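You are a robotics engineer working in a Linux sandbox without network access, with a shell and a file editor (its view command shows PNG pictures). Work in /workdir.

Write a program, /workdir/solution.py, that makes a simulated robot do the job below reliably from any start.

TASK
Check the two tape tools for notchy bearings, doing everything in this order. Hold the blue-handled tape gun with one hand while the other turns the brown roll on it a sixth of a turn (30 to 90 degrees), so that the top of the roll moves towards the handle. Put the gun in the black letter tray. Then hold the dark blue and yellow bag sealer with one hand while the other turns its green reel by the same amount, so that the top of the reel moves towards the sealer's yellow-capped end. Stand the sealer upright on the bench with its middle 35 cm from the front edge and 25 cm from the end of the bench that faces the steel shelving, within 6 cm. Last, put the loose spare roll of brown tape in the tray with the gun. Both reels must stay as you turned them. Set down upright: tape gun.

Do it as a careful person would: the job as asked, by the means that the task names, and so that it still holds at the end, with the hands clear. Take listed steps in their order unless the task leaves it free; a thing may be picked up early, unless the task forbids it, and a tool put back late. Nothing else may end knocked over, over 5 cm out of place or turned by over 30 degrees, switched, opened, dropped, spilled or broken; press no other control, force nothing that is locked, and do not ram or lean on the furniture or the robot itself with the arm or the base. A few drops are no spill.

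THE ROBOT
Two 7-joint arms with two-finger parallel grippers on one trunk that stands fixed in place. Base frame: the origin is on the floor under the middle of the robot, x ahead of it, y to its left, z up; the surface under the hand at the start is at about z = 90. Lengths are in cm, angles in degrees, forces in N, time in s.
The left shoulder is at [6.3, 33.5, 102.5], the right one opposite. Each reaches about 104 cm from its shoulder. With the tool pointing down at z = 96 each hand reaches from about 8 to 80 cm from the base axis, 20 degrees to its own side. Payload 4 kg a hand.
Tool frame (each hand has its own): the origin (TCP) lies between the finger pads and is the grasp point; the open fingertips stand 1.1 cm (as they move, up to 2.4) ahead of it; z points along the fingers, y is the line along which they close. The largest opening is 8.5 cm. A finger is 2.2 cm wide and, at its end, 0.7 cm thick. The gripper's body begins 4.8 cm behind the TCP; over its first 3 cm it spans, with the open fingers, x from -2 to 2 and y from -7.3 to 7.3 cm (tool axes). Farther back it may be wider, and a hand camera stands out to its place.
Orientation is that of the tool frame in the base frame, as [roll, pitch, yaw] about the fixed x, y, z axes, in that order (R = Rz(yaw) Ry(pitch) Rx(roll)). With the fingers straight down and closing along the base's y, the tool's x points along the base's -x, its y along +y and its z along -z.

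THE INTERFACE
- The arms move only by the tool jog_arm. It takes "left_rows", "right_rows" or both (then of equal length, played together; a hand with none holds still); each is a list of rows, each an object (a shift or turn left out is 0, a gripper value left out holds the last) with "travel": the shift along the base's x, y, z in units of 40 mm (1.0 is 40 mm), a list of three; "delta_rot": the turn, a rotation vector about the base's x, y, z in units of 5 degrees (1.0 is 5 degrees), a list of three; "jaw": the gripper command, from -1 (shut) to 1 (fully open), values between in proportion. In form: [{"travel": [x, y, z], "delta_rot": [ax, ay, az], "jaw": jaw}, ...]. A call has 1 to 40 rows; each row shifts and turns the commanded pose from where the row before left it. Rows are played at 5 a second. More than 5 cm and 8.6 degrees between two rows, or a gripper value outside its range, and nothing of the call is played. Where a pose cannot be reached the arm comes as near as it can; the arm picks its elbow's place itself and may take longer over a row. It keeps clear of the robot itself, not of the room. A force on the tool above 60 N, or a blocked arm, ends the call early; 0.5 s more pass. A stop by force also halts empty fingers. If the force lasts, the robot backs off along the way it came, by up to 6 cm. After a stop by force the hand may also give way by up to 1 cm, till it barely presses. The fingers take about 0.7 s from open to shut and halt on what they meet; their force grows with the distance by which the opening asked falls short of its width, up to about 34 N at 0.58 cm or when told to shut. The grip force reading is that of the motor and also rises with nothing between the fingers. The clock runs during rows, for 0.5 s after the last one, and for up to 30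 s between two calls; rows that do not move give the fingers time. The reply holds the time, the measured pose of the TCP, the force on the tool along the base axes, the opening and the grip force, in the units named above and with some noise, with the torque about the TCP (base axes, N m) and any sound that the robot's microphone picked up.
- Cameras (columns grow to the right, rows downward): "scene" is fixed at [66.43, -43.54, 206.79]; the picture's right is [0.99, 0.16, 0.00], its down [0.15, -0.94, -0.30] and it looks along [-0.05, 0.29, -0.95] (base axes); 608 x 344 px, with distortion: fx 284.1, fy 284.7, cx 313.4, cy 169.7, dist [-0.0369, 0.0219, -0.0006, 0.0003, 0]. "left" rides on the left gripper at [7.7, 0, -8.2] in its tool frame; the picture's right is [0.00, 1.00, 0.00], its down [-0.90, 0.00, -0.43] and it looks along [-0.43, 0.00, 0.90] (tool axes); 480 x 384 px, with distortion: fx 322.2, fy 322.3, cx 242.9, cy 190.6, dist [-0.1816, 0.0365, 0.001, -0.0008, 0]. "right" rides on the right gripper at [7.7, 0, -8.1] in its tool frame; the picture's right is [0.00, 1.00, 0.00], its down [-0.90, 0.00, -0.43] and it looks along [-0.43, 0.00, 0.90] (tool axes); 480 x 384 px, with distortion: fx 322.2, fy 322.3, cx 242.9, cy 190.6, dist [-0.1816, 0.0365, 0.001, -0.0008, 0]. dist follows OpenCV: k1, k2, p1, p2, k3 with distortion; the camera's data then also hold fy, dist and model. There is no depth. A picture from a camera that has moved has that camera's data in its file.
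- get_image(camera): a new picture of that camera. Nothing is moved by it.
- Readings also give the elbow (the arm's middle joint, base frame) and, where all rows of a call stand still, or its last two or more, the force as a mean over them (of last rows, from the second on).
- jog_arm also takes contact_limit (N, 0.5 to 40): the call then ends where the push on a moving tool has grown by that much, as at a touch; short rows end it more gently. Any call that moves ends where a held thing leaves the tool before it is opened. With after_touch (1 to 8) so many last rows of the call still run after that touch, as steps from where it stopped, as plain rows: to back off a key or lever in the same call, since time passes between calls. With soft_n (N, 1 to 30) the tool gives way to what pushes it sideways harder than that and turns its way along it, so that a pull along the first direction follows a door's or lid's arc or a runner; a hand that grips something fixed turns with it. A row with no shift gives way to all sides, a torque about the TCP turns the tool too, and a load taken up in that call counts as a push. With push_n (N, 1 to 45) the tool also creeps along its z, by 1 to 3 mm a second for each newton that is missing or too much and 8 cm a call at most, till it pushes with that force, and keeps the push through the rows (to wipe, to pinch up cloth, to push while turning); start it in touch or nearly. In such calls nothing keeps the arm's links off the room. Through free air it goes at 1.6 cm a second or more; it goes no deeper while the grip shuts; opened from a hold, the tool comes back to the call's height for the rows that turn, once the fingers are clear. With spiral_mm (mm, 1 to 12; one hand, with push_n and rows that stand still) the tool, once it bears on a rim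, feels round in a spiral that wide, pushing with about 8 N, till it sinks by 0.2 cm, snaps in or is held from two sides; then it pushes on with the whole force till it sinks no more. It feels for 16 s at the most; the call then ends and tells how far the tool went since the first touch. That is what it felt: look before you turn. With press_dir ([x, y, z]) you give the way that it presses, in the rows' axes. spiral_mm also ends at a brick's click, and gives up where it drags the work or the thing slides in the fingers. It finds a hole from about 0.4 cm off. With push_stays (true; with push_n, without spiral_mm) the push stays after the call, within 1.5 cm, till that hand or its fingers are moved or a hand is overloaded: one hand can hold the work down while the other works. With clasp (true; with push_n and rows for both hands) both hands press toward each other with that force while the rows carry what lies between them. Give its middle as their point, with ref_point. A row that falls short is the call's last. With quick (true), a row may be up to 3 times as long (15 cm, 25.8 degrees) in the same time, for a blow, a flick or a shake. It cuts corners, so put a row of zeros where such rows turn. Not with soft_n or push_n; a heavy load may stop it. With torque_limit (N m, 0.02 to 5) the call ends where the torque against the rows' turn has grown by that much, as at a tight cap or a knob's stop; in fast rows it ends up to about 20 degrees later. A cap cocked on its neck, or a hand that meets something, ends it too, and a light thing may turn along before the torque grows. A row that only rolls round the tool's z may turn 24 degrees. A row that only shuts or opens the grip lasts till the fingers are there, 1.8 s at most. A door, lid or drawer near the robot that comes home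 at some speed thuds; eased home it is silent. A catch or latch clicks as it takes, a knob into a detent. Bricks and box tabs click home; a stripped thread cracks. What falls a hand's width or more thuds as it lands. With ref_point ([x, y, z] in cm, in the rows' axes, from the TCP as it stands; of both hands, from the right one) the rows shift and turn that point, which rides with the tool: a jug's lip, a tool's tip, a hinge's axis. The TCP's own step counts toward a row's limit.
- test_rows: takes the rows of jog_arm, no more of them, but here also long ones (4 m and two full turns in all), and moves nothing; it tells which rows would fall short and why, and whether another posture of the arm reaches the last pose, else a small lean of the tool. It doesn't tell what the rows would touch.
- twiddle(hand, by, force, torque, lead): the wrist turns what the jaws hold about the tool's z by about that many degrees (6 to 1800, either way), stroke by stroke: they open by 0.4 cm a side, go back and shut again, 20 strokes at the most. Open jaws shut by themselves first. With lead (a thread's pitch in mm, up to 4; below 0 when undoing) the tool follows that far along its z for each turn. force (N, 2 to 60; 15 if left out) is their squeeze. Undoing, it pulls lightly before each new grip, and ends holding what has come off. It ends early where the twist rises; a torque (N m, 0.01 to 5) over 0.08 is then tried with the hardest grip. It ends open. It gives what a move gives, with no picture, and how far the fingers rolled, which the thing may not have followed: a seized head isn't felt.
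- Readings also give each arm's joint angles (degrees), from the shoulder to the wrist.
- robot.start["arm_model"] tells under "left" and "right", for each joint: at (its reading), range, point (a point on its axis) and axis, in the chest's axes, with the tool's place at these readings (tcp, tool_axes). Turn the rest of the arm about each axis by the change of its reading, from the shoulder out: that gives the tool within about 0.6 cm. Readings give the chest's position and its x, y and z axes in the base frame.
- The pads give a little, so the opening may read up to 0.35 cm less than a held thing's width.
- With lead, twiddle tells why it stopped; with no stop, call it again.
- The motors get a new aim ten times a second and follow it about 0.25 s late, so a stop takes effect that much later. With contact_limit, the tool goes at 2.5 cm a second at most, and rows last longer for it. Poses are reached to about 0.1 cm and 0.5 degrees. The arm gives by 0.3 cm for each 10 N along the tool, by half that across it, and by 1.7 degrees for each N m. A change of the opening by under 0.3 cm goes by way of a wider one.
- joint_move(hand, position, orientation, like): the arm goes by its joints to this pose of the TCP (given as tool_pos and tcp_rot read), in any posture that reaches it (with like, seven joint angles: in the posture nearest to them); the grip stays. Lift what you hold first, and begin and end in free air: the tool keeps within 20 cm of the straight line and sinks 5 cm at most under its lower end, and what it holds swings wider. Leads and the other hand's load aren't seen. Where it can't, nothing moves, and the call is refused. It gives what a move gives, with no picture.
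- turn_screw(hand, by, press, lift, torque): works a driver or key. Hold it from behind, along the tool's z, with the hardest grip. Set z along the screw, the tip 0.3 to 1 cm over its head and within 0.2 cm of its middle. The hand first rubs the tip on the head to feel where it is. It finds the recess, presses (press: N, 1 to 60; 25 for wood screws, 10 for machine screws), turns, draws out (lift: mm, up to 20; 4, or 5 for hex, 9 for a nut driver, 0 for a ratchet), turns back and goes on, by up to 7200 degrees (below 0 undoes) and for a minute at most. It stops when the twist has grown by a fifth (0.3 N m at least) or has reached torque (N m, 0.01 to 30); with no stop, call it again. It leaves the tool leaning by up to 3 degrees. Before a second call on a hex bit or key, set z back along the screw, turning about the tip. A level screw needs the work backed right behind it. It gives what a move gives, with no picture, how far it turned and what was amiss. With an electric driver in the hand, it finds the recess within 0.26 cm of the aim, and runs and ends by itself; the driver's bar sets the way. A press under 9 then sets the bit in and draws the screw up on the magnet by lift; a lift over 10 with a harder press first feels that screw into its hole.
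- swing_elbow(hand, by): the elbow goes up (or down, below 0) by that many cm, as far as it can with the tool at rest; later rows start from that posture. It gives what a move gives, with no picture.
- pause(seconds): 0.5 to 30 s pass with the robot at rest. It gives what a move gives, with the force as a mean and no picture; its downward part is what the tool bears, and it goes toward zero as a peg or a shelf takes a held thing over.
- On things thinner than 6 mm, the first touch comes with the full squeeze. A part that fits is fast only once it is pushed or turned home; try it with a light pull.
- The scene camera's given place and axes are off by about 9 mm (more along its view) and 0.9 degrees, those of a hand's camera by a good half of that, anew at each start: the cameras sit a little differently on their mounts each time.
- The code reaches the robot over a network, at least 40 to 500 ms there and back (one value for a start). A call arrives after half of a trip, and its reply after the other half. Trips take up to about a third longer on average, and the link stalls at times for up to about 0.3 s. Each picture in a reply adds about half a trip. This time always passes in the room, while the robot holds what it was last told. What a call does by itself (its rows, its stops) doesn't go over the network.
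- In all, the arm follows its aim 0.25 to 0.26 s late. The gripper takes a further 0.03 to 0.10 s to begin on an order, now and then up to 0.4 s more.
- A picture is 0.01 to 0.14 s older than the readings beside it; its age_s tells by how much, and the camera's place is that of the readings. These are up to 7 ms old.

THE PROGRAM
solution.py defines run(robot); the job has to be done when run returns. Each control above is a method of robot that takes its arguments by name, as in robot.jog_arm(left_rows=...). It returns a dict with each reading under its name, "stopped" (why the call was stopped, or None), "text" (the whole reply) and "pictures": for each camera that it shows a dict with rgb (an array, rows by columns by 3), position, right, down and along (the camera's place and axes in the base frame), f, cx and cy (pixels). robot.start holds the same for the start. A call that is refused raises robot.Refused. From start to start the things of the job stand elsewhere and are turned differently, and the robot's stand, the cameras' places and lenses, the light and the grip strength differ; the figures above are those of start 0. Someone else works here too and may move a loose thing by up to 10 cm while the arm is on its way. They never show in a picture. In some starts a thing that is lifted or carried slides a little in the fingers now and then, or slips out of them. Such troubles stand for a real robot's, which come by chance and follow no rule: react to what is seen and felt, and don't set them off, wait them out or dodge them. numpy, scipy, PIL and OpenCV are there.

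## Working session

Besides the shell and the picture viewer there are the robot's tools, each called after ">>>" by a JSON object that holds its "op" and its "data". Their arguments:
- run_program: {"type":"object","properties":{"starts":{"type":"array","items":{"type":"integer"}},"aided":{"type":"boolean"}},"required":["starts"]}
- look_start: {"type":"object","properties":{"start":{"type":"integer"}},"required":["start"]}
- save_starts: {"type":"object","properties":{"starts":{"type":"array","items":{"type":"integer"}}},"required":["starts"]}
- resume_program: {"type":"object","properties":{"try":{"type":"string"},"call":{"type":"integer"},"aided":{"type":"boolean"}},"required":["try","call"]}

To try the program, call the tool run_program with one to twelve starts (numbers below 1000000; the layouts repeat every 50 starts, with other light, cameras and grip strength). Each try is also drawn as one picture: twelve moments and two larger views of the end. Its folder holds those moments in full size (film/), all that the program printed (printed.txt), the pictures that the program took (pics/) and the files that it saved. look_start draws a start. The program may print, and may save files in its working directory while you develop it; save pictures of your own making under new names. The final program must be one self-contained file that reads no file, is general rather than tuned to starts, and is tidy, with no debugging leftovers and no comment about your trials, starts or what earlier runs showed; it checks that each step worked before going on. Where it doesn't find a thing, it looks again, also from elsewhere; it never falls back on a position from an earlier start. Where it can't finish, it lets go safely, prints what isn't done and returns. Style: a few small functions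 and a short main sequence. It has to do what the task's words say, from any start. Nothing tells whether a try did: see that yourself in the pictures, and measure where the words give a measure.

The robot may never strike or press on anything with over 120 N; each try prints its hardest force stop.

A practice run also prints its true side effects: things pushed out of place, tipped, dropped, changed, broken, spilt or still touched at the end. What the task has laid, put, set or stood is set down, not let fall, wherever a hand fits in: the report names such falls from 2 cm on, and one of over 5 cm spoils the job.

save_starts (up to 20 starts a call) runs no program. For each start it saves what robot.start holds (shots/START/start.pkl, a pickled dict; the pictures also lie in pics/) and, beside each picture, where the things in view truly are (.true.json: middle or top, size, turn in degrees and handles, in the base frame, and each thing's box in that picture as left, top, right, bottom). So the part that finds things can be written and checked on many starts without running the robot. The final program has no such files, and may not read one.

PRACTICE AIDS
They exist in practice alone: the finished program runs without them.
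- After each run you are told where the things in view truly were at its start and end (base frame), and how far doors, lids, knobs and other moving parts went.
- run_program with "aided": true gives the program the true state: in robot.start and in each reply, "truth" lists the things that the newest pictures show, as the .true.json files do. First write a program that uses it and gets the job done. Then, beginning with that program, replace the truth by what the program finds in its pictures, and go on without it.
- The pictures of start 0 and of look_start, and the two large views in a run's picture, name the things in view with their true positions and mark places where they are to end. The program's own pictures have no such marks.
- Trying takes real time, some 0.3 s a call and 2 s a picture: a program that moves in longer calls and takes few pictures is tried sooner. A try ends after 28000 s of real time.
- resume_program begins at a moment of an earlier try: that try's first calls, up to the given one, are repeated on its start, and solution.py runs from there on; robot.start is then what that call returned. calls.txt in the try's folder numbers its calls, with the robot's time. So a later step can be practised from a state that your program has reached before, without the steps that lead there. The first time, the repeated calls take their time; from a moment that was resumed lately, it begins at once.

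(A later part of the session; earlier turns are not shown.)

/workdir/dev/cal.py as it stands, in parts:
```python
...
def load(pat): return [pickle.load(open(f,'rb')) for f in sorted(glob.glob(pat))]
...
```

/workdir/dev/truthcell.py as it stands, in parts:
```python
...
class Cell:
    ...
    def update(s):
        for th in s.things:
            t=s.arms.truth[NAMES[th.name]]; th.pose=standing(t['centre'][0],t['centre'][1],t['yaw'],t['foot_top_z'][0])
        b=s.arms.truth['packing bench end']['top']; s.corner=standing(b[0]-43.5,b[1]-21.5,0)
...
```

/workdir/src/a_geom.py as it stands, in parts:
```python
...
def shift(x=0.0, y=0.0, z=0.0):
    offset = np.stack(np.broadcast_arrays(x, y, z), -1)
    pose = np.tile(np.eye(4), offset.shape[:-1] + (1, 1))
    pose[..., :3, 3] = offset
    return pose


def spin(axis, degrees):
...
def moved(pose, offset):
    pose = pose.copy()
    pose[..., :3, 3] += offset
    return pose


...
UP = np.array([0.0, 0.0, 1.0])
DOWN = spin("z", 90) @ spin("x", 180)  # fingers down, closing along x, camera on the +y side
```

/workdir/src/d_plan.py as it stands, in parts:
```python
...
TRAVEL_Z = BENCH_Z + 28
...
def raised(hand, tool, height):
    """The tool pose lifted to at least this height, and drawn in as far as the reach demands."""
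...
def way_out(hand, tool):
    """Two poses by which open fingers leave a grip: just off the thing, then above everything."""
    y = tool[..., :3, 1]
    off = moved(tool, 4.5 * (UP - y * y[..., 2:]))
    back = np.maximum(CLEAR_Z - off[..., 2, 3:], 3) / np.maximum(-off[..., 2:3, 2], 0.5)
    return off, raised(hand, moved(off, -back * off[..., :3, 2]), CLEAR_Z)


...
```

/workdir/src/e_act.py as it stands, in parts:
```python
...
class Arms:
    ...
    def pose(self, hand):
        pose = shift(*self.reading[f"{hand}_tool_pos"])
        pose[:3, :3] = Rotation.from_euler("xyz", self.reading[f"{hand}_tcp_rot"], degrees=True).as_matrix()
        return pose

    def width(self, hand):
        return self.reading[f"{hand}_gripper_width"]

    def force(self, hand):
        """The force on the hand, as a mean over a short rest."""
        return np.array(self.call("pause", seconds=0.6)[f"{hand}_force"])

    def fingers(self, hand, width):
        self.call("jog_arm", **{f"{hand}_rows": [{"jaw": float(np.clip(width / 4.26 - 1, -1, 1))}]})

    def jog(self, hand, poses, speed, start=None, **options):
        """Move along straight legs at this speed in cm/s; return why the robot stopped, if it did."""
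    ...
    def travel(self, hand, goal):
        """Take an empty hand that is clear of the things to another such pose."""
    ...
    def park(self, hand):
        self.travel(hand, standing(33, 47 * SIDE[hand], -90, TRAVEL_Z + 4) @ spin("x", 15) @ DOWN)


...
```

View /workdir/dev/out.png

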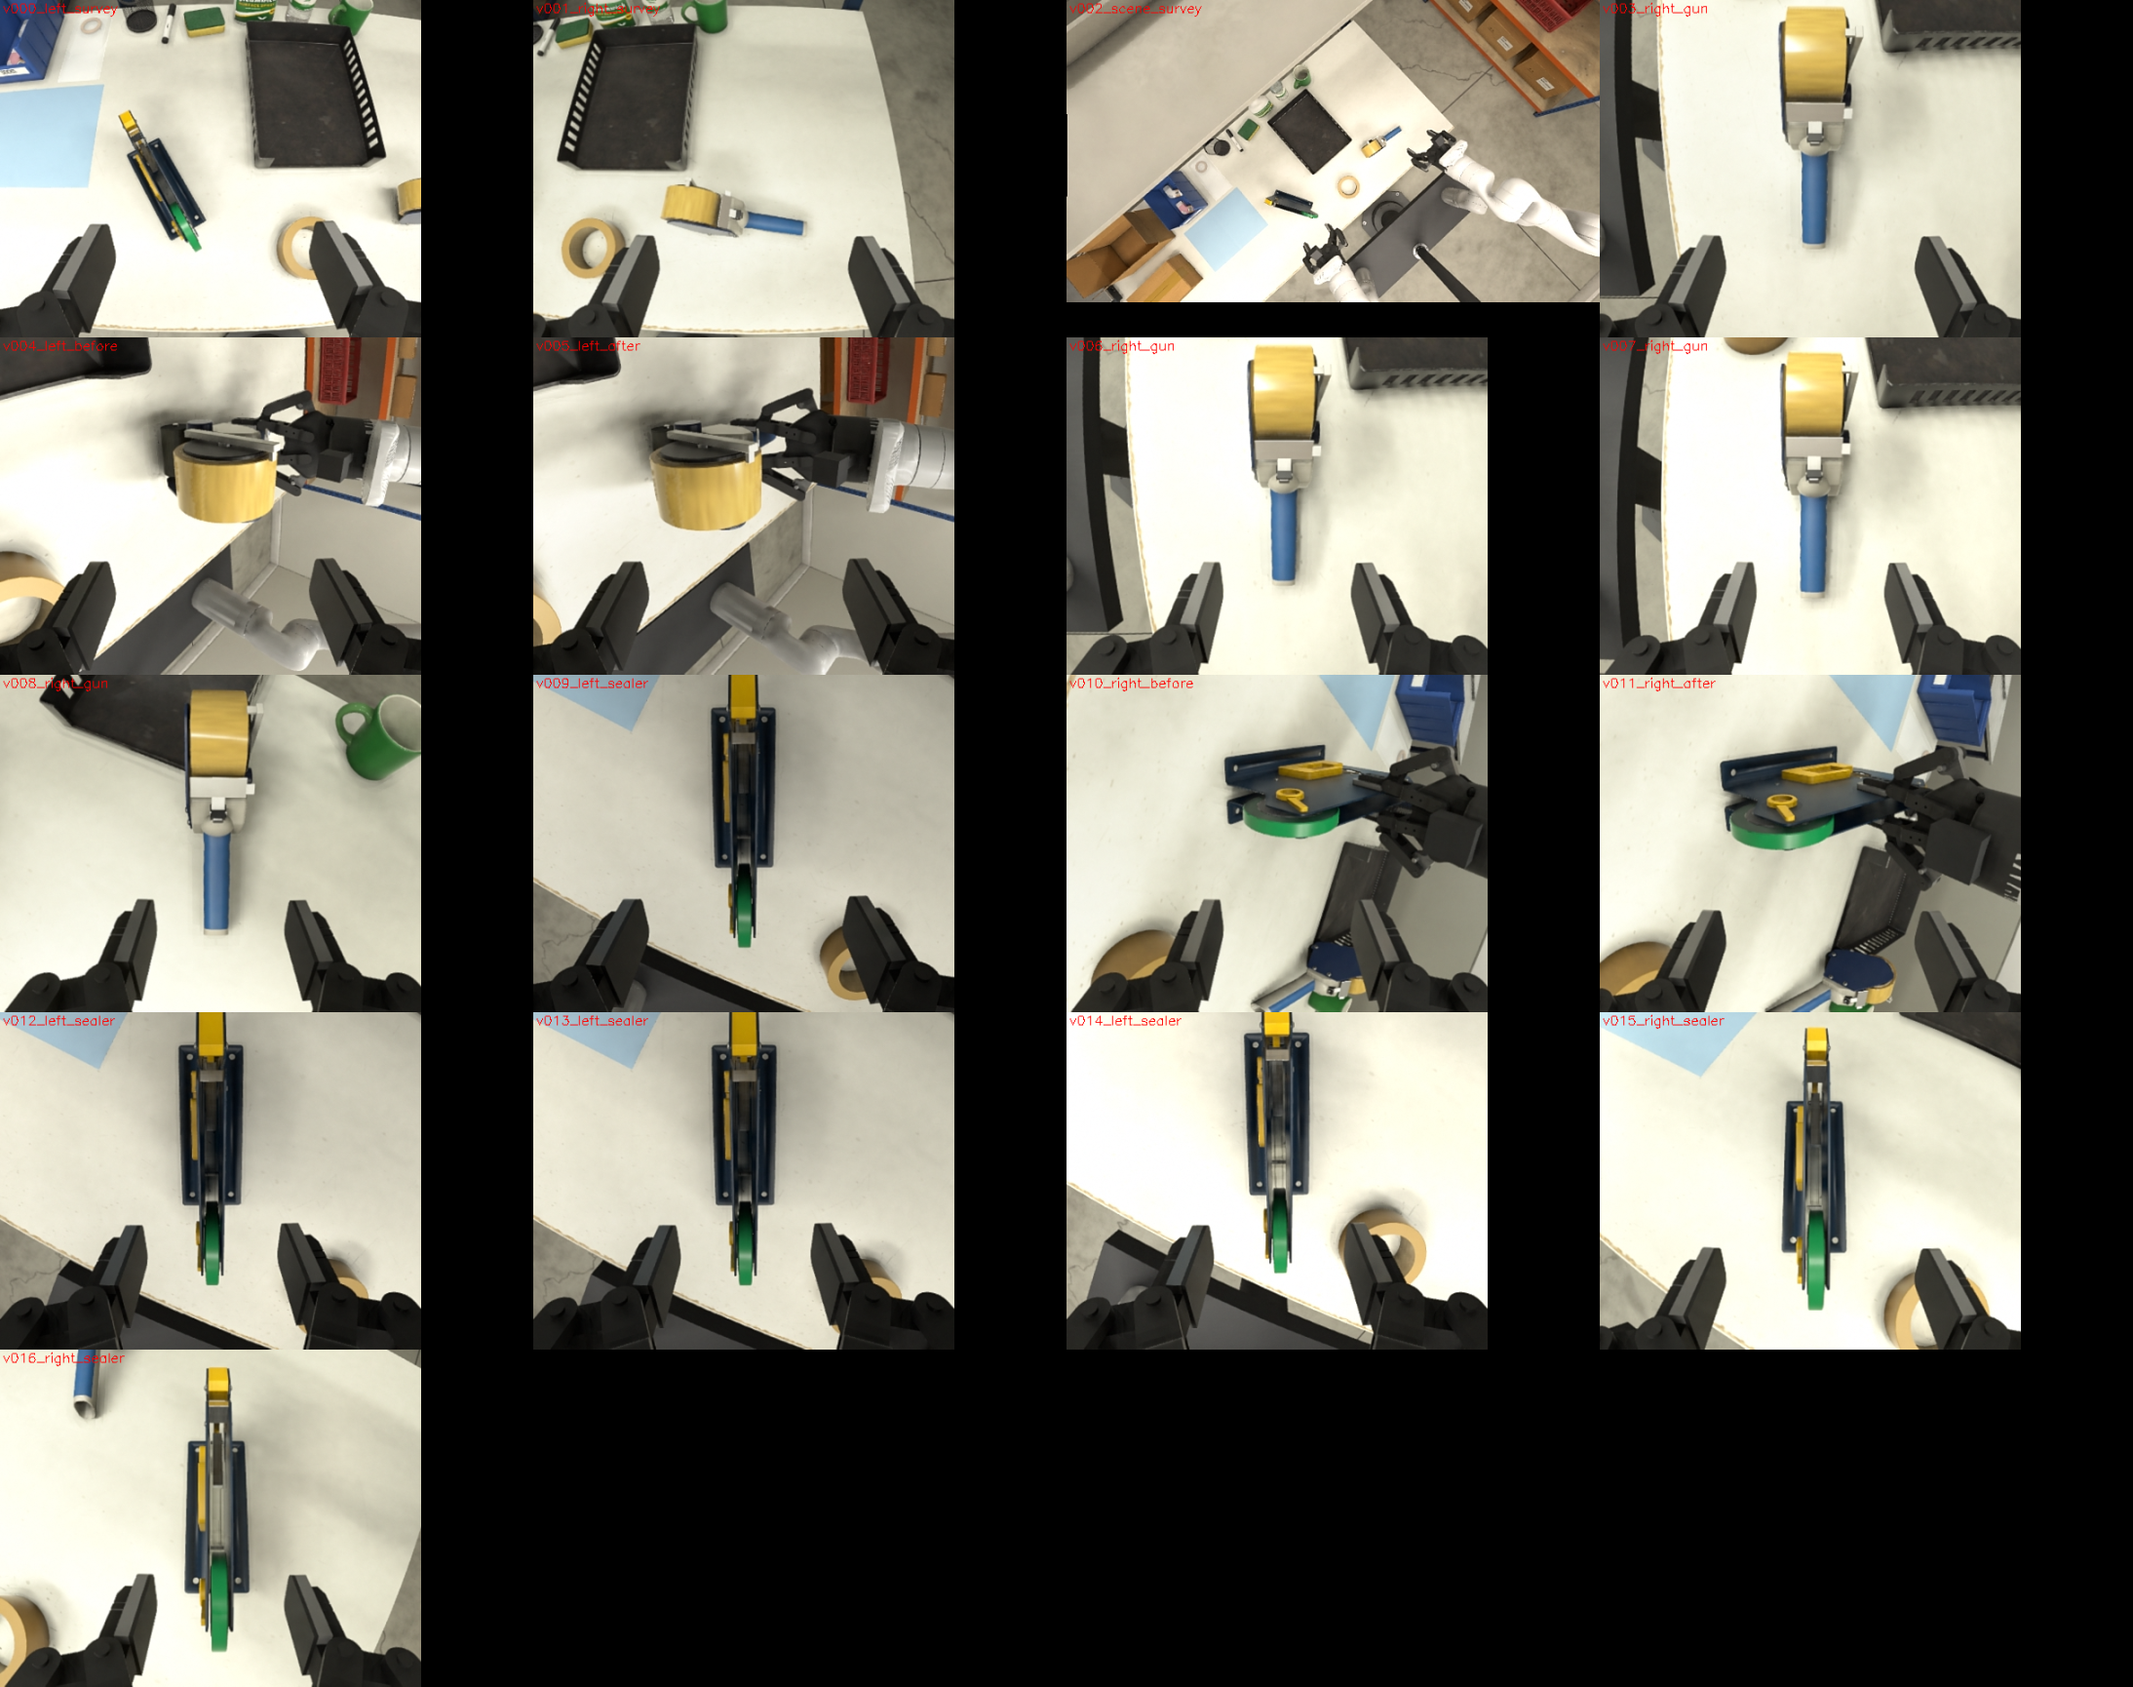

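```bash
cd /workdir && python - <<'E'
import pickle
s=pickle.load(open('shots/3/start.pkl','rb'))
for h in ['left','right']:
    print(h,[ (j['at'],j['range']) for j in s['arm_model'][h]['joints']] if 'joints' in s['arm_model'][h] else s['arm_model'][h])
print(s['pictures']['left'].keys())
E
grep -n "sealer" -A14 runs/007_start3/printed.txt | sed -n '1,10p' >/dev/null; grep -n "LOOK bag sealer Carry" -A16 runs/007_start3/printed.txt | cut -c1-230 | head -90
```

```text
left {'at': [-6.86, 14.2, -39.67, 73.26, 9.06, 95.62, 148.97], 'range': [[-175.0, 175.0], [-126.0, 126.0], [-175.0, 175.0], [2.0, 145.0], [-175.0, 175.0], [-117.0, 117.0], [-175.0, 175.0]], 'point': [[6.0, 33.0, -12.84], [5.94, 33.53, 0.0], [10.98, 34.78, 20.39], [15.78, 34.87, 40.89], [33.22, 23.64, 43.04], [42.24, 18.19, 44.08], [42.24, 18.17, 27.34]], 'axis': [[0.0, 0.0, -1.0], [-0.1195, 0.9928, 0.0], [0.2436, 0.0293, 0.9694], [0.5225, 0.8381, -0.1566], [0.8527, -0.5131, 0.0983], [0.5156, 0.8568, 0.0], [0.0005, -0.0002, -1.0]], 'slides': [False, False, False, False, False, False, False], 'tcp': [42.24, 18.16, 13.13], 'tool_axes': [[-1.0, 0.0002, -0.0005], [0.0002, 1.0, -0.0002], [0.0005, -0.0002, -1.0]]}
right {'at': [32.46, 8.33, -3.78, 68.94, 0.56, 102.75, 143.92], 'range': [[-175.0, 175.0], [-126.0, 126.0], [-175.0, 175.0], [2.0, 145.0], [-175.0, 175.0], [-117.0, 117.0], [-175.0, 175.0]], 'point': [[6.0, -33.0, -12.84], [6.29, -33.45, 0.0], [9.2, -32.36, 20.82], [11.4, -30.21, 41.64], [27.45, -17.72, 46.25], [35.79, -11.62, 48.58], [35.78, -11.61, 31.84]], 'axis': [[0.0, 0.0, 1.0], [-0.5367, 0.8438, 0.0], [-0.1222, -0.0777, -0.9895], [-0.5905, 0.807, 0.0095], [-0.7883, -0.5743, -0.2207], [-0.5888, 0.8083, 0.0], [-0.0001, -0.0001, 1.0]], 'slides': [False, False, False, False, False, False, False], 'tcp':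 [35.78, -11.61, 17.63], 'tool_axes': [[-1.0, 0.0002, -0.0001], [0.0002, 1.0, 0.0001], [0.0001, 0.0001, -1.0]]}
dict_keys(['position', 'right', 'down', 'along', 'f', 'cx', 'cy', 'fy', 'dist', 'model', 'age_s', 'rgb'])
175:LOOK bag sealer Carry left 5.0
176-#142 221.5 get_i  taken=
177-#143 223.7 jog_a l [60.87, 31.95, 110.3] F [-0.2, 0.7, 1.4] T [-0.01, -0.02, -0.02] w 5.97 
178-#144 224.5 jog_a l [60.9, 31.94, 110.29] F [-0.2, -0.6, 0.2] T [0.0, 0.0, 0.02] w 5.97 
179-#145 228.1 jog_a l [61.34, 32.15, 102.93] F [0.2, 0.7, 0.7] T [0.03, 0.05, -0.01] w 5.97 
180-#146 229.3 jog_a l [61.38, 32.16, 102.98] F [1.9, 0.9, 0.5] T [-0.03, 0.05, -0.04] w 2.11 
181-#147 230.5 jog_a l [61.36, 32.15, 105.44] F [0.1, -0.5, -7.4] T [-0.05, -0.04, -0.02] w 2.07  >>bag neck [60.5, 31.6, 100.1] y120.0 t0
182-#148 232.3 jog_a l [55.97, 25.52, 105.58] F [2.6, 1.1, 2.3] T [-0.06, 0.04, 0.05] w 2.07  >>bag neck [56.3, 25.7, 97.7] y120.0 t0
183-#149 233.6 jog_a l [55.97, 25.51, 105.58] F [0.4, 0.0, 0.4] T [-0.03, 0.09, -0.07] w 2.07 STOP stopped in row 3 (left hand): the force on the tool changed by as much as was asked; the commanded pose now li stopped in row 3 (le
184-#150 234.8 jog_a l [55.85, 25.5, 105.57] F [-0.2, -0.2, 0.0] T [0.03, -0.02, -0.01] w 5.97 
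185-#151 236.0 jog_a l [55.8, 25.5, 109.99] F [0.9, -1.1, -0.2] T [0.0, 0.06, 0.0] w 5.97 
186-#152 237.0 jog_a l [55.39, 25.22, 113.15] F [-0.1, 0.8, -0.4] T [0.03, 0.03, 0.01] w 5.97 
187:LOOK bag sealer Carry left 5.0
188-#153 238.0 jog_a l [55.4, 25.22, 117.91] F [0.1, -0.2, 0.4] T [-0.01, 0.01, 0.0] w 5.97 
189-#154 238.9 joint l [53.5, 24.14, 118.03] F [0.1, 0.5, -0.6] T [0.04, 0.03, 0.01] w 5.97 
190-#155 239.7 jog_a l [53.49, 24.19, 115.65] F [-0.3, -0.3, 0.7] T [0.0, 0.0, -0.04] w 5.97 
191-#156 239.7 get_i  taken=
192-#157 240.8 jog_a l [53.51, 24.19, 117.82] F [0.1, 0.2, 0.5] T [-0.01, 0.07, 0.03] w 5.97 
193-#158 245.5 joint l [33.03, 46.99, 122.0] F [-0.6, -0.2, -0.9] T [-0.02, 0.0, -0.02] w 5.97 
194-#159 246.3 jog_a l [33.03, 46.98, 122.01] F [0.2, -0.4, 0.1] T [0.03, -0.01, 0.0] w 5.97 
195:LOOK bag sealer Carry right 3.5
196-#160 251.2 joint r [47.93, 20.88, 118.01] F [0.3, -0.2, -0.7] T [-0.01, -0.03, -0.01] w 8.51 
197-#161 252.2 jog_a r [47.9, 20.74, 112.61] F [-0.4, 0.2, 1.4] T [-0.02, -0.01, 0.0] w 8.51 
198-#162 252.2 get_i  taken=
199-#163 253.7 jog_a r [54.97, 24.97, 110.37] F [-0.2, 0.3, -0.6] T [-0.03, 0.0, 0.03] w 8.51 
200-#164 254.8 jog_a r [54.98, 24.98, 110.38] F [-0.6, 0.4, 0.6] T [-0.01, -0.02, 0.0] w 5.99 
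201-#165 258.9 jog_a r [57.09, 26.25, 102.85] F [-0.2, 0.6, 0.6] T [-0.04, -0.03, 0.01] w 5.99 
202-#166 260.1 jog_a r [57.12, 26.21, 102.89] F [0.1, 0.5, -0.7] T [0.0, -0.06, 0.04] w 2.11 
203-#167 261.4 jog_a r [57.24, 26.27, 105.57] F [1.4, 0.1, 2.0] T [-0.12, 0.08, 0.03] w 2.09 
204-#168 270.0 jog_a r [69.98, -28.61, 105.59] F [-2.7, 2.3, 3.9] T [0.08, -0.07, 0.08] w 2.09  >>bag neck [69.1, -29.1, 97.7] y120.0 t0 >>parcel t [43.8, -15.3, 92.4] y65.0 t0
205-#169 270.8 jog_a r [70.78, -29.61, 105.58] F [-0.4, 1.5, 3.7] T [0.09, 0.0, 0.01] w 2.09  >>bag neck [69.9, -30.1, 97.7] y120.0 t0
206-#170 272.0 jog_a r [70.77, -29.63, 105.57] F [-0.4, 1.0, -1.6] T [0.12, -0.14, 0.06] w 2.09 STOP stopped in row 3 (right hand): the force on the tool changed by as much as was asked; the commanded pose now l stopped in row 3 (
207-#171 273.6 jog_a r [70.77, -29.63, 105.58] F [0.5, 0.3, 0.6] T [-0.02, -0.01, -0.01] w 5.97 
208-#172 274.8 jog_a r [70.82, -29.5, 110.09] F [0.5, -0.6, -0.7] T [0.01, -0.02, 0.04] w 5.97 
209-#173 275.8 jog_a r [68.54, -30.91, 113.16] F [0.2, 0.0, 0.0] T [0.05, -0.03, 0.03] w 5.97 
210:LOOK bag sealer Carry right 3.5
211-#174 276.8 jog_a r [68.57, -30.93, 117.85] F [-0.3, 0.3, 0.2] T [0.03, 0.04, 0.0] w 5.97 
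212-#175 278.6 joint r [61.58, -34.86, 118.02] F [-0.2, -0.6, 0.0] T [-0.01, 0.01, 0.0] w 5.97 
213-#176 279.6 jog_a r [61.63, -34.8, 112.58] F [-0.2, -0.3, 0.6] T [-0.02, -0.02, -0.04] w 5.97 
214-#177 279.6 get_i  taken=
215-Traceback (most recent call last):
216-  File "<frozen runpy>", line 203, in _run_module_as_main
217-  File "<frozen runpy>", line 88, in _run_code
220-  File "solution.py", line 673, in run
221-    put_in_tray(cell, cell.roll)
222-    ~~~~~~~~~~~^^^^^^^^^^^^^^^^^
223-  File "solution.py", line 658, in put_in_tray
224-    perform(cell, thing, lambda pose: plan_carry(thing, pose, spots, costs, cell.besides(thing)))
225-    ~~~~~~~^^^^^^^^^^^^^^^^^^^^^^^^^^^^^^^^^^^^^^^^^^^^^^^^^^^^^^^^^^^^^^^^^^^^^^^^^^^^^^^^^^^^^^
226-  File "solution.py", line 634, in perform
```

```bash
cd /workdir && cat > dev/e4.py <<'E'
def trial(cell,thing,hand,grip,tag,opening,lift):
    A=cell.arms; cell.update(); print('TRIAL',tag)
    tool=thing.pose@grip; off,above=way_out(hand,tool)
    if A.pose(hand)[2,3]>114:
        over=raised(hand,moved(above,[-6,0,0]),TRAVEL_Z); A.travel(hand,over); A.jog(hand,[above],15)
    A.fingers(hand,opening)
    A.jog(hand,[off],10); A.jog(hand,[tool],5)
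    A.fingers(hand,0); print('   grip force',A.reading[hand+'_finger_force'])
    A.jog(hand,[moved(tool,lift*UP)],5)
    for k in range(3): A.force(hand)
    A.jog(hand,[moved(tool,[-4,0,lift])],12);A.jog(hand,[moved(tool,[0,0,lift])],12); A.force(hand); print('   grip force',A.reading[hand+'_finger_force'])
    if A.width(hand)>0.5: A.jog(hand,[moved(tool,-UP)],2.5,contact_limit=thing.weight+2)
    A.fingers(hand,opening); A.jog(hand,[above],15)
def run(robot):
    cell=Cell(robot); cell.arms.park('right')
    for y,z,t,l in [(-1,11.8,10,2.5),(-1,11.8,10,2.5),(-1,11.8,10,2.5),(-1,11.8,10,8),(-1,11.8,10,2.5)]:
        trial(cell,cell.sealer,'left',shift(0,y,z)@spin('x',t)@DOWN,f'sealer {y} {z} {t} {l}',6,l)
E
cat src/a_geom.py src/b_models.py src/d_plan.py src/e_act.py dev/truthcell.py dev/e4.py > solution.py
```

```text
(no output)
```

>>> {"op": "run_program", "data": {"starts": [3], "aided": true}}

```text
start 3: the program crashed; ended at 8 s after 4 calls; force stops 0; side effects: none; picture: runs/009_start3/film.png
truly, at the start (base frame, cm): tape gun middle [55.1, -22.1, 97.5], turned -7.0 degrees; tape gun reel middle [55.8, -13.9, 100.2], turned to 0.0 degrees (shut 0.0, open 360.0); card tray top [82.0, 2.0, 90.4], turned -90.0 degrees; bag neck sealer middle [60.5, 31.6, 97.7], turned 120.0 degrees; sealer tape reel middle [52.6, 27.1, 99.5], turned to -0.0 degrees (shut 0.0, open 360.0); packing bench end top [78.5, -33.5, 90.0], turned -90.0 degrees; parcel tape roll middle [49.1, 5.8, 92.4], turned 105.0 degrees; returns card tray middle [82.0, 2.0, 93.2], turned -90.0 degrees; tape gun roller middle [55.9, -16.3, 91.7], turned to -0.0 degrees (shut 0.0, open 360.0)
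truly, at the end (base frame, cm): tape gun middle [55.1, -22.1, 97.5], turned -7.0 degrees; tape gun reel middle [55.8, -13.9, 100.2], turned to 0.0 degrees (shut 0.0, open 360.0); card tray top [82.0, 2.0, 90.4], turned -90.0 degrees; bag neck sealer middle [60.5, 31.6, 97.7], turned 120.0 degrees; sealer tape reel middle [52.6, 27.1, 99.5], turned to -0.0 degrees (shut 0.0, open 360.0); packing bench end top [78.5, -33.5, 90.0], turned -90.0 degrees; parcel tape roll middle [49.1, 5.8, 92.4], turned 105.0 degrees; returns card tray middle [82.0, 2.0, 93.2], turned -90.0 degrees
truly, parts that move: tape gun reel turns from 0 (shut) to 360 (open) degrees: 0 at the start, 0 to 0 on the way, 0 at the end; sealer tape reel turns from 0 (shut) to 360 (open) degrees: -0 at the start, -0 to -0 on the way, -0 at the end; tape gun roller turns from 0 (shut) to 360 (open) degrees: -0 at the start, -0 to -0 on the way, -0 at the end
#1 6.2 joint r [32.97, -47.05, 121.98] F [-0.6, 0.3, 0.4] T [-0.03, 0.01, -0.02] w 8.52 
#2 7.0 jog_a r [33.06, -46.93, 121.97] F [0.4, 0.6, 0.0] T [0.03, 0.01, 0.0] w 8.52 
TRIAL sealer -1 11.8 10 2.5
#3 7.8 jog_a l [42.25, 18.17, 118.02] F [-0.3, -0.1, -0.7] T [0.01, -0.02, 0.01] w 8.52 
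Traceback (most recent call last):
  File "solution.py", line 730, in run
    trial(cell,cell.sealer,'left',shift(0,y,z)@spin('x',t)@DOWN,f'sealer {y} {z} {t} {l}',6,l)
    ~~~~~^^^^^^^^^^^^^^^^^^^^^^^^^^^^^^^^^^^^^^^^^^^^^^^^^^^^^^^^^^^^^^^^^^^^^^^^^^^^^^^^^^^^^
  File "solution.py", line 718, in trial
    over=raised(hand,moved(above,[-6,0,0]),TRAVEL_Z); A.travel(hand,over); A.jog(hand,[above],15)
                                                      ~~~~~~~~^^^^^^^^^^^
  File "solution.py", line 541, in travel
    self.call("joint_move", hand=hand, position=over[:3, 3].tolist(), orientation=angles.tolist(),
    ~~~~~~~~~^^^^^^^^^^^^^^^^^^^^^^^^^^^^^^^^^^^^^^^^^^^^^^^^^^^^^^^^^^^^^^^^^^^^^^^^^^^^^^^^^^^^^
  File "solution.py", line 688, in call
    rep=super().call(control,**a); ch=s.take(rep); s.calls+=1
  File "solution.py", line 491, in call
    raise Trouble(f"{control} was refused: {refusal}") from None
<run_path>.Trouble: joint_move was refused: it found no way there; nothing moved
```

```bash
cd /workdir && sed -i "s/shift(0,y,z)@spin('x',t)@DOWN/shift(0,y,z)@spin('z',180)@spin('x',t)@DOWN/" dev/e4.py && cat src/a_geom.py src/b_models.py src/d_plan.py src/e_act.py dev/truthcell.py dev/e4.py > solution.py
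```

```text
(no output)
```

>>> {"op": "run_program", "data": {"starts": [3], "aided": true}}

```text
start 3: the program ran to its end; ended at 113 s after 76 calls; force stops 0; side effects: none; picture: runs/010_start3/film.png
truly, at the start (base frame, cm): tape gun middle [55.1, -22.1, 97.5], turned -7.0 degrees; tape gun reel middle [55.8, -13.9, 100.2], turned to 0.0 degrees (shut 0.0, open 360.0); card tray top [82.0, 2.0, 90.4], turned -90.0 degrees; bag neck sealer middle [60.5, 31.6, 97.7], turned 120.0 degrees; sealer tape reel middle [52.6, 27.1, 99.5], turned to -0.0 degrees (shut 0.0, open 360.0); packing bench end top [78.5, -33.5, 90.0], turned -90.0 degrees; parcel tape roll middle [49.1, 5.8, 92.4], turned 105.0 degrees; returns card tray middle [82.0, 2.0, 93.2], turned -90.0 degrees; tape gun roller middle [55.9, -16.3, 91.7], turned to -0.0 degrees (shut 0.0, open 360.0)
truly, at the end (base frame, cm): tape gun middle [55.1, -22.1, 97.5], turned -7.0 degrees; tape gun reel middle [55.8, -13.9, 100.2], turned to 0.0 degrees (shut 0.0, open 360.0); card tray top [82.0, 2.0, 90.4], turned -90.0 degrees; bag neck sealer middle [61.2, 31.8, 97.7], turned 120.0 degrees; sealer tape reel middle [53.3, 27.2, 99.5], turned to 0.0 degrees (shut 0.0, open 360.0); packing bench end top [78.5, -33.5, 90.0], turned -90.0 degrees; parcel tape roll middle [49.1, 5.8, 92.4], turned 105.0 degrees; returns card tray middle [82.0, 2.0, 93.2], turned -90.0 degrees; tissue paper sheet middle [74.0, 65.5, 90.0], its own corners [[61.5, 48.0, 90.0], [86.5, 48.0, 90.0], [86.5, 83.0, 90.0], [61.5, 83.0, 90.0]], 100% lying open
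truly, parts that move: tape gun reel turns from 0 (shut) to 360 (open) degrees: 0 at the start, 0 to 0 on the way, 0 at the end; sealer tape reel turns from 0 (shut) to 360 (open) degrees: -0 at the start, -0 to -0 on the way, 0 at the end; tape gun roller turns from 0 (shut) to 360 (open) degrees: -0 at the start, -0 to -0 on the way, -0 at the end
5] T [-0.14, 0.11, -0.03] w 2.07 
   grip force 24.0
#53 81.2 jog_a l [61.73, 32.33, 109.76] F [0.0, -0.1, -7.0] T [-0.01, 0.0, 0.01] w 2.07  >>bag neck [60.9, 31.9, 105.7] y120.0 t0
#54 82.5 pause 
#55 83.7 pause 
#56 84.9 pause 
#57 85.9 jog_a l [57.68, 32.34, 109.77] F [-0.5, 0.2, -7.5] T [-0.06, -0.02, 0.01] w 2.07  >>bag neck [56.9, 31.9, 105.7] y120.0 t0
#58 86.9 jog_a l [61.75, 32.24, 109.87] F [0.2, -0.3, -6.6] T [0.0, 0.0, 0.01] w 2.07  >>bag neck [61.0, 31.8, 105.8] y120.0 t0
#59 88.1 pause 
   grip force 23.5
#60 92.6 jog_a l [61.76, 32.26, 101.77] F [0.1, -0.6, -5.7] T [0.04, -0.17, 0.04] w 2.07 STOP stopped in row 19 (left hand): the force on the tool changed by as much as was asked; the commanded pose now l >>bag neck [61.0, 31.8, 97.7] y120.0 t0 stopped in row 19 (left hand)=the force on the tool changed by as much as was asked; the commanded pose now lies on the 
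#61 93.8 jog_a l [61.77, 32.26, 101.78] F [0.6, 0.7, 0.1] T [0.01, 0.01, 0.03] w 5.97 
#62 95.0 jog_a l [61.12, 31.95, 109.32] F [0.2, -0.2, -0.6] T [-0.02, 0.01, -0.01] w 5.97 
TRIAL sealer -1 11.8 10 2.5
#63 95.8 jog_a l [61.13, 31.95, 109.25] F [0.4, 0.4, 0.3] T [0.03, 0.0, -0.03] w 5.97 
#64 96.9 jog_a l [61.89, 32.44, 106.25] F [-0.7, 0.0, 0.1] T [0.02, 0.02, 0.03] w 5.97 
#65 98.5 jog_a l [61.88, 32.22, 101.92] F [-0.7, 0.0, -0.9] T [-0.01, -0.01, 0.0] w 5.97 
#66 99.7 jog_a l [61.88, 32.24, 101.91] F [-0.1, -0.8, -0.9] T [0.13, -0.11, 0.06] w 2.09 
   grip force 23.7
#67 100.9 jog_a l [61.88, 32.35, 104.32] F [0.4, 0.2, -7.5] T [-0.05, 0.02, -0.01] w 2.09  >>bag neck [61.0, 31.8, 100.0] y120.0 t1
#68 102.0 pause 
#69 103.2 pause 
#70 104.4 pause 
#71 105.6 jog_a l [57.84, 32.26, 104.27] F [0.1, 0.7, -8.7] T [-0.01, -0.01, 0.01] w 2.09  >>bag neck [57.0, 31.7, 100.0] y120.0 t1
#72 106.8 jog_a l [61.82, 32.27, 104.25] F [-0.4, -0.6, -7.6] T [-0.03, 0.01, 0.01] w 2.09  >>bag neck [60.9, 31.8, 100.0] y120.0 t0
#73 108.0 pause 
   grip force 23.6
#74 110.1 jog_a l [62.02, 32.27, 101.92] F [-0.2, -0.3, -4.9] T [-0.09, 0.05, 0.01] w 2.09 STOP stopped in row 7 (left hand): the force on the tool changed by as much as was asked; the commanded pose now li >>bag neck [61.2, 31.8, 97.7] y120.0 t0 stopped in row 7 (left hand)=the force on the tool changed by as much as was asked; the commanded pose now lies on the 
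#75 111.5 jog_a l [61.89, 32.3, 101.95] F [0.8, 0.6, -0.2] T [0.0, 0.01, 0.0] w 5.97 
#76 112.7 jog_a l [61.34, 32.03, 109.36] F [0.4, 0.5, -0.1] T [0.03, 0.04, -0.02] w 5.97
```

```bash
cd /workdir && cut -c1-200 runs/010_start3/printed.txt | sed 's/ T \[[^]]*\]//'
```

```text
#1 6.2 joint r [32.99, -47.05, 122.0] F [-0.6, 0.3, 0.4] w 8.52 
#2 7.0 jog_a r [33.0, -47.04, 122.0] F [0.0, 1.0, -0.4] w 8.52 
TRIAL sealer -1 11.8 10 2.5
#3 7.8 jog_a l [42.23, 18.21, 118.0] F [0.2, -0.3, -0.6] w 8.52 
#4 17.8 joint l [54.91, 31.86, 118.0] F [0.0, 1.2, -0.6] w 8.52 
#5 18.6 jog_a l [54.91, 31.85, 117.98] F [-0.3, 0.0, 0.3] w 8.52 
#6 20.0 jog_a l [60.94, 31.78, 109.33] F [-0.7, -0.5, -0.1] w 8.52 
#7 21.0 jog_a l [60.93, 31.77, 109.29] F [0.3, 0.4, 0.4] w 6.06 
#8 22.0 jog_a l [61.36, 32.15, 106.29] F [0.8, 0.2, 0.2] w 6.06 
#9 23.6 jog_a l [61.35, 32.08, 101.79] F [0.1, 0.3, 0.1] w 6.06 
#10 25.0 jog_a l [61.34, 32.11, 101.81] F [0.1, -0.1, 0.8] w 2.08 
   grip force 23.6
#11 26.3 jog_a l [61.42, 32.11, 104.35] F [-1.0, 0.9, -6.8] w 2.08  >>bag neck [60.6, 31.6, 100.2] y120.0 t0
#12 27.5 pause 
#13 28.7 pause 
#14 30.1 pause 
#15 31.1 jog_a l [57.34, 32.04, 104.39] F [-0.1, 0.3, -6.1] w 2.08  >>bag neck [56.5, 31.6, 100.3] y120.0 t0
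#16 32.2 jog_a l [61.39, 32.2, 104.17] F [0.5, 0.1, -7.4] w 2.08  >>bag neck [60.6, 31.7, 100.0] y120.0 t0
#17 33.4 pause 
   grip force 24.2
#18 35.7 jog_a l [61.45, 32.06, 101.79] F [-0.1, -0.2, -3.3] w 2.08 STOP stopped in row 7 (left hand): the force on the tool changed by as much as was asked; the commanded pose no
#19 37.3 jog_a l [61.35, 32.16, 101.79] F [-0.2, 0.9, -0.1] w 5.97 
#20 38.5 jog_a l [60.91, 31.7, 109.23] F [0.4, 0.8, -0.1] w 5.97 
TRIAL sealer -1 11.8 10 2.5
#21 39.3 jog_a l [60.87, 31.66, 109.27] F [-0.5, 1.0, 0.5] w 5.97 
#22 40.3 jog_a l [61.5, 32.19, 106.3] F [1.1, -0.1, 0.1] w 5.97 
#23 41.9 jog_a l [61.42, 32.04, 101.86] F [-0.2, 0.6, 0.3] w 5.97 
#24 43.1 jog_a l [61.46, 32.07, 101.85] F [1.2, -1.7, -0.2] w 2.08 
   grip force 24.2
#25 44.4 jog_a l [61.41, 32.15, 104.21] F [0.9, -0.1, -8.0] w 2.08  >>bag neck [60.5, 31.7, 100.1] y120.0 t0
#26 45.8 pause 
#27 47.0 pause 
#28 48.2 pause 
#29 49.5 jog_a l [57.45, 32.03, 104.33] F [0.1, -0.3, -6.7] w 2.08  >>bag neck [56.6, 31.5, 100.2] y120.0 t0
#30 50.7 jog_a l [61.44, 32.13, 104.23] F [-0.6, -0.3, -6.5] w 2.08  >>bag neck [60.6, 31.7, 100.1] y120.0 t0
#31 51.8 pause 
   grip force 23.7
#32 54.1 jog_a l [61.52, 32.06, 101.86] F [-0.1, 0.7, -6.3] w 2.08 STOP stopped in row 8 (left hand): the force on the tool changed by as much as was asked; the commanded pose now
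#33 55.3 jog_a l [61.52, 32.07, 101.88] F [0.9, 0.2, -0.1] w 5.93 
#34 56.5 jog_a l [61.01, 31.83, 109.25] F [0.1, 0.2, 0.4] w 5.93 
TRIAL sealer -1 11.8 10 2.5
#35 57.3 jog_a l [61.0, 31.85, 109.2] F [0.0, 0.2, -0.8] w 5.93 
#36 58.3 jog_a l [61.5, 32.19, 106.34] F [-0.3, -0.2, -0.2] w 5.93 
#37 59.9 jog_a l [61.5, 31.93, 101.8] F [-0.1, -0.9, 0.5] w 5.93 
#38 61.3 jog_a l [61.49, 31.96, 101.84] F [0.1, 1.8, 0.5] w 2.08 
   grip force 23.8
#39 62.5 jog_a l [61.66, 32.24, 104.24] F [0.1, -0.3, -6.9] w 2.08  >>bag neck [60.9, 31.8, 100.1] y120.0 t0
#40 63.7 pause 
#41 64.9 pause 
#42 66.1 pause 
#43 67.1 jog_a l [57.47, 31.95, 104.38] F [0.5, 0.2, -7.6] w 2.08  >>bag neck [56.7, 31.5, 100.2] y120.0 t0
#44 68.2 jog_a l [61.68, 32.1, 104.21] F [-0.1, -0.4, -7.4] w 2.08  >>bag neck [60.9, 31.6, 100.0] y120.0 t0
#45 69.4 pause 
   grip force 24.1
#46 71.5 jog_a l [61.63, 32.22, 101.83] F [-0.4, 0.0, -5.3] w 2.08 STOP stopped in row 7 (left hand): the force on the tool changed by as much as was asked; the commanded pose no
#47 72.7 jog_a l [61.64, 32.22, 101.84] F [0.1, -0.2, 0.5] w 5.94 
#48 73.9 jog_a l [61.07, 31.77, 109.22] F [-0.4, -0.8, -0.1] w 5.94 
TRIAL sealer -1 11.8 10 8
#49 74.7 jog_a l [61.06, 31.77, 109.25] F [-0.5, -0.8, 0.6] w 5.94 
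#50 75.7 jog_a l [61.71, 32.32, 106.39] F [-0.2, -0.1, -0.1] w 5.94 
#51 77.3 jog_a l [61.58, 32.3, 101.73] F [-0.2, 0.0, -1.0] w 5.94 
#52 78.7 jog_a l [61.61, 32.28, 101.76] F [0.7, -1.1, 1.5] w 2.07 
   grip force 24.0
#53 81.2 jog_a l [61.73, 32.33, 109.76] F [0.0, -0.1, -7.0] w 2.07  >>bag neck [60.9, 31.9, 105.7] y120.0 t0
#54 82.5 pause 
#55 83.7 pause 
#56 84.9 pause 
#57 85.9 jog_a l [57.68, 32.34, 109.77] F [-0.5, 0.2, -7.5] w 2.07  >>bag neck [56.9, 31.9, 105.7] y120.0 t0
#58 86.9 jog_a l [61.75, 32.24, 109.87] F [0.2, -0.3, -6.6] w 2.07  >>bag neck [61.0, 31.8, 105.8] y120.0 t0
#59 88.1 pause 
   grip force 23.5
#60 92.6 jog_a l [61.76, 32.26, 101.77] F [0.1, -0.6, -5.7] w 2.07 STOP stopped in row 19 (left hand): the force on the tool changed by as much as was asked; the commanded pose n
#61 93.8 jog_a l [61.77, 32.26, 101.78] F [0.6, 0.7, 0.1] w 5.97 
#62 95.0 jog_a l [61.12, 31.95, 109.32] F [0.2, -0.2, -0.6] w 5.97 
TRIAL sealer -1 11.8 10 2.5
#63 95.8 jog_a l [61.13, 31.95, 109.25] F [0.4, 0.4, 0.3] w 5.97 
#64 96.9 jog_a l [61.89, 32.44, 106.25] F [-0.7, 0.0, 0.1] w 5.97 
#65 98.5 jog_a l [61.88, 32.22, 101.92] F [-0.7, 0.0, -0.9] w 5.97 
#66 99.7 jog_a l [61.88, 32.24, 101.91] F [-0.1, -0.8, -0.9] w 2.09 
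   grip force 23.7
#67 100.9 jog_a l [61.88, 32.35, 104.32] F [0.4, 0.2, -7.5] w 2.09  >>bag neck [61.0, 31.8, 100.0] y120.0 t1
#68 102.0 pause 
#69 103.2 pause 
#70 104.4 pause 
#71 105.6 jog_a l [57.84, 32.26, 104.27] F [0.1, 0.7, -8.7] w 2.09  >>bag neck [57.0, 31.7, 100.0] y120.0 t1
#72 106.8 jog_a l [61.82, 32.27, 104.25] F [-0.4, -0.6, -7.6] w 2.09  >>bag neck [60.9, 31.8, 100.0] y120.0 t0
#73 108.0 pause 
   grip force 23.6
#74 110.1 jog_a l [62.02, 32.27, 101.92] F [-0.2, -0.3, -4.9] w 2.09 STOP stopped in row 7 (left hand): the force on the tool changed by as much as was asked; the commanded pose 
#75 111.5 jog_a l [61.89, 32.3, 101.95] F [0.8, 0.6, -0.2] w 5.97 
#76 112.7 jog_a l [61.34, 32.03, 109.36] F [0.4, 0.5, -0.1] w 5.97 
```

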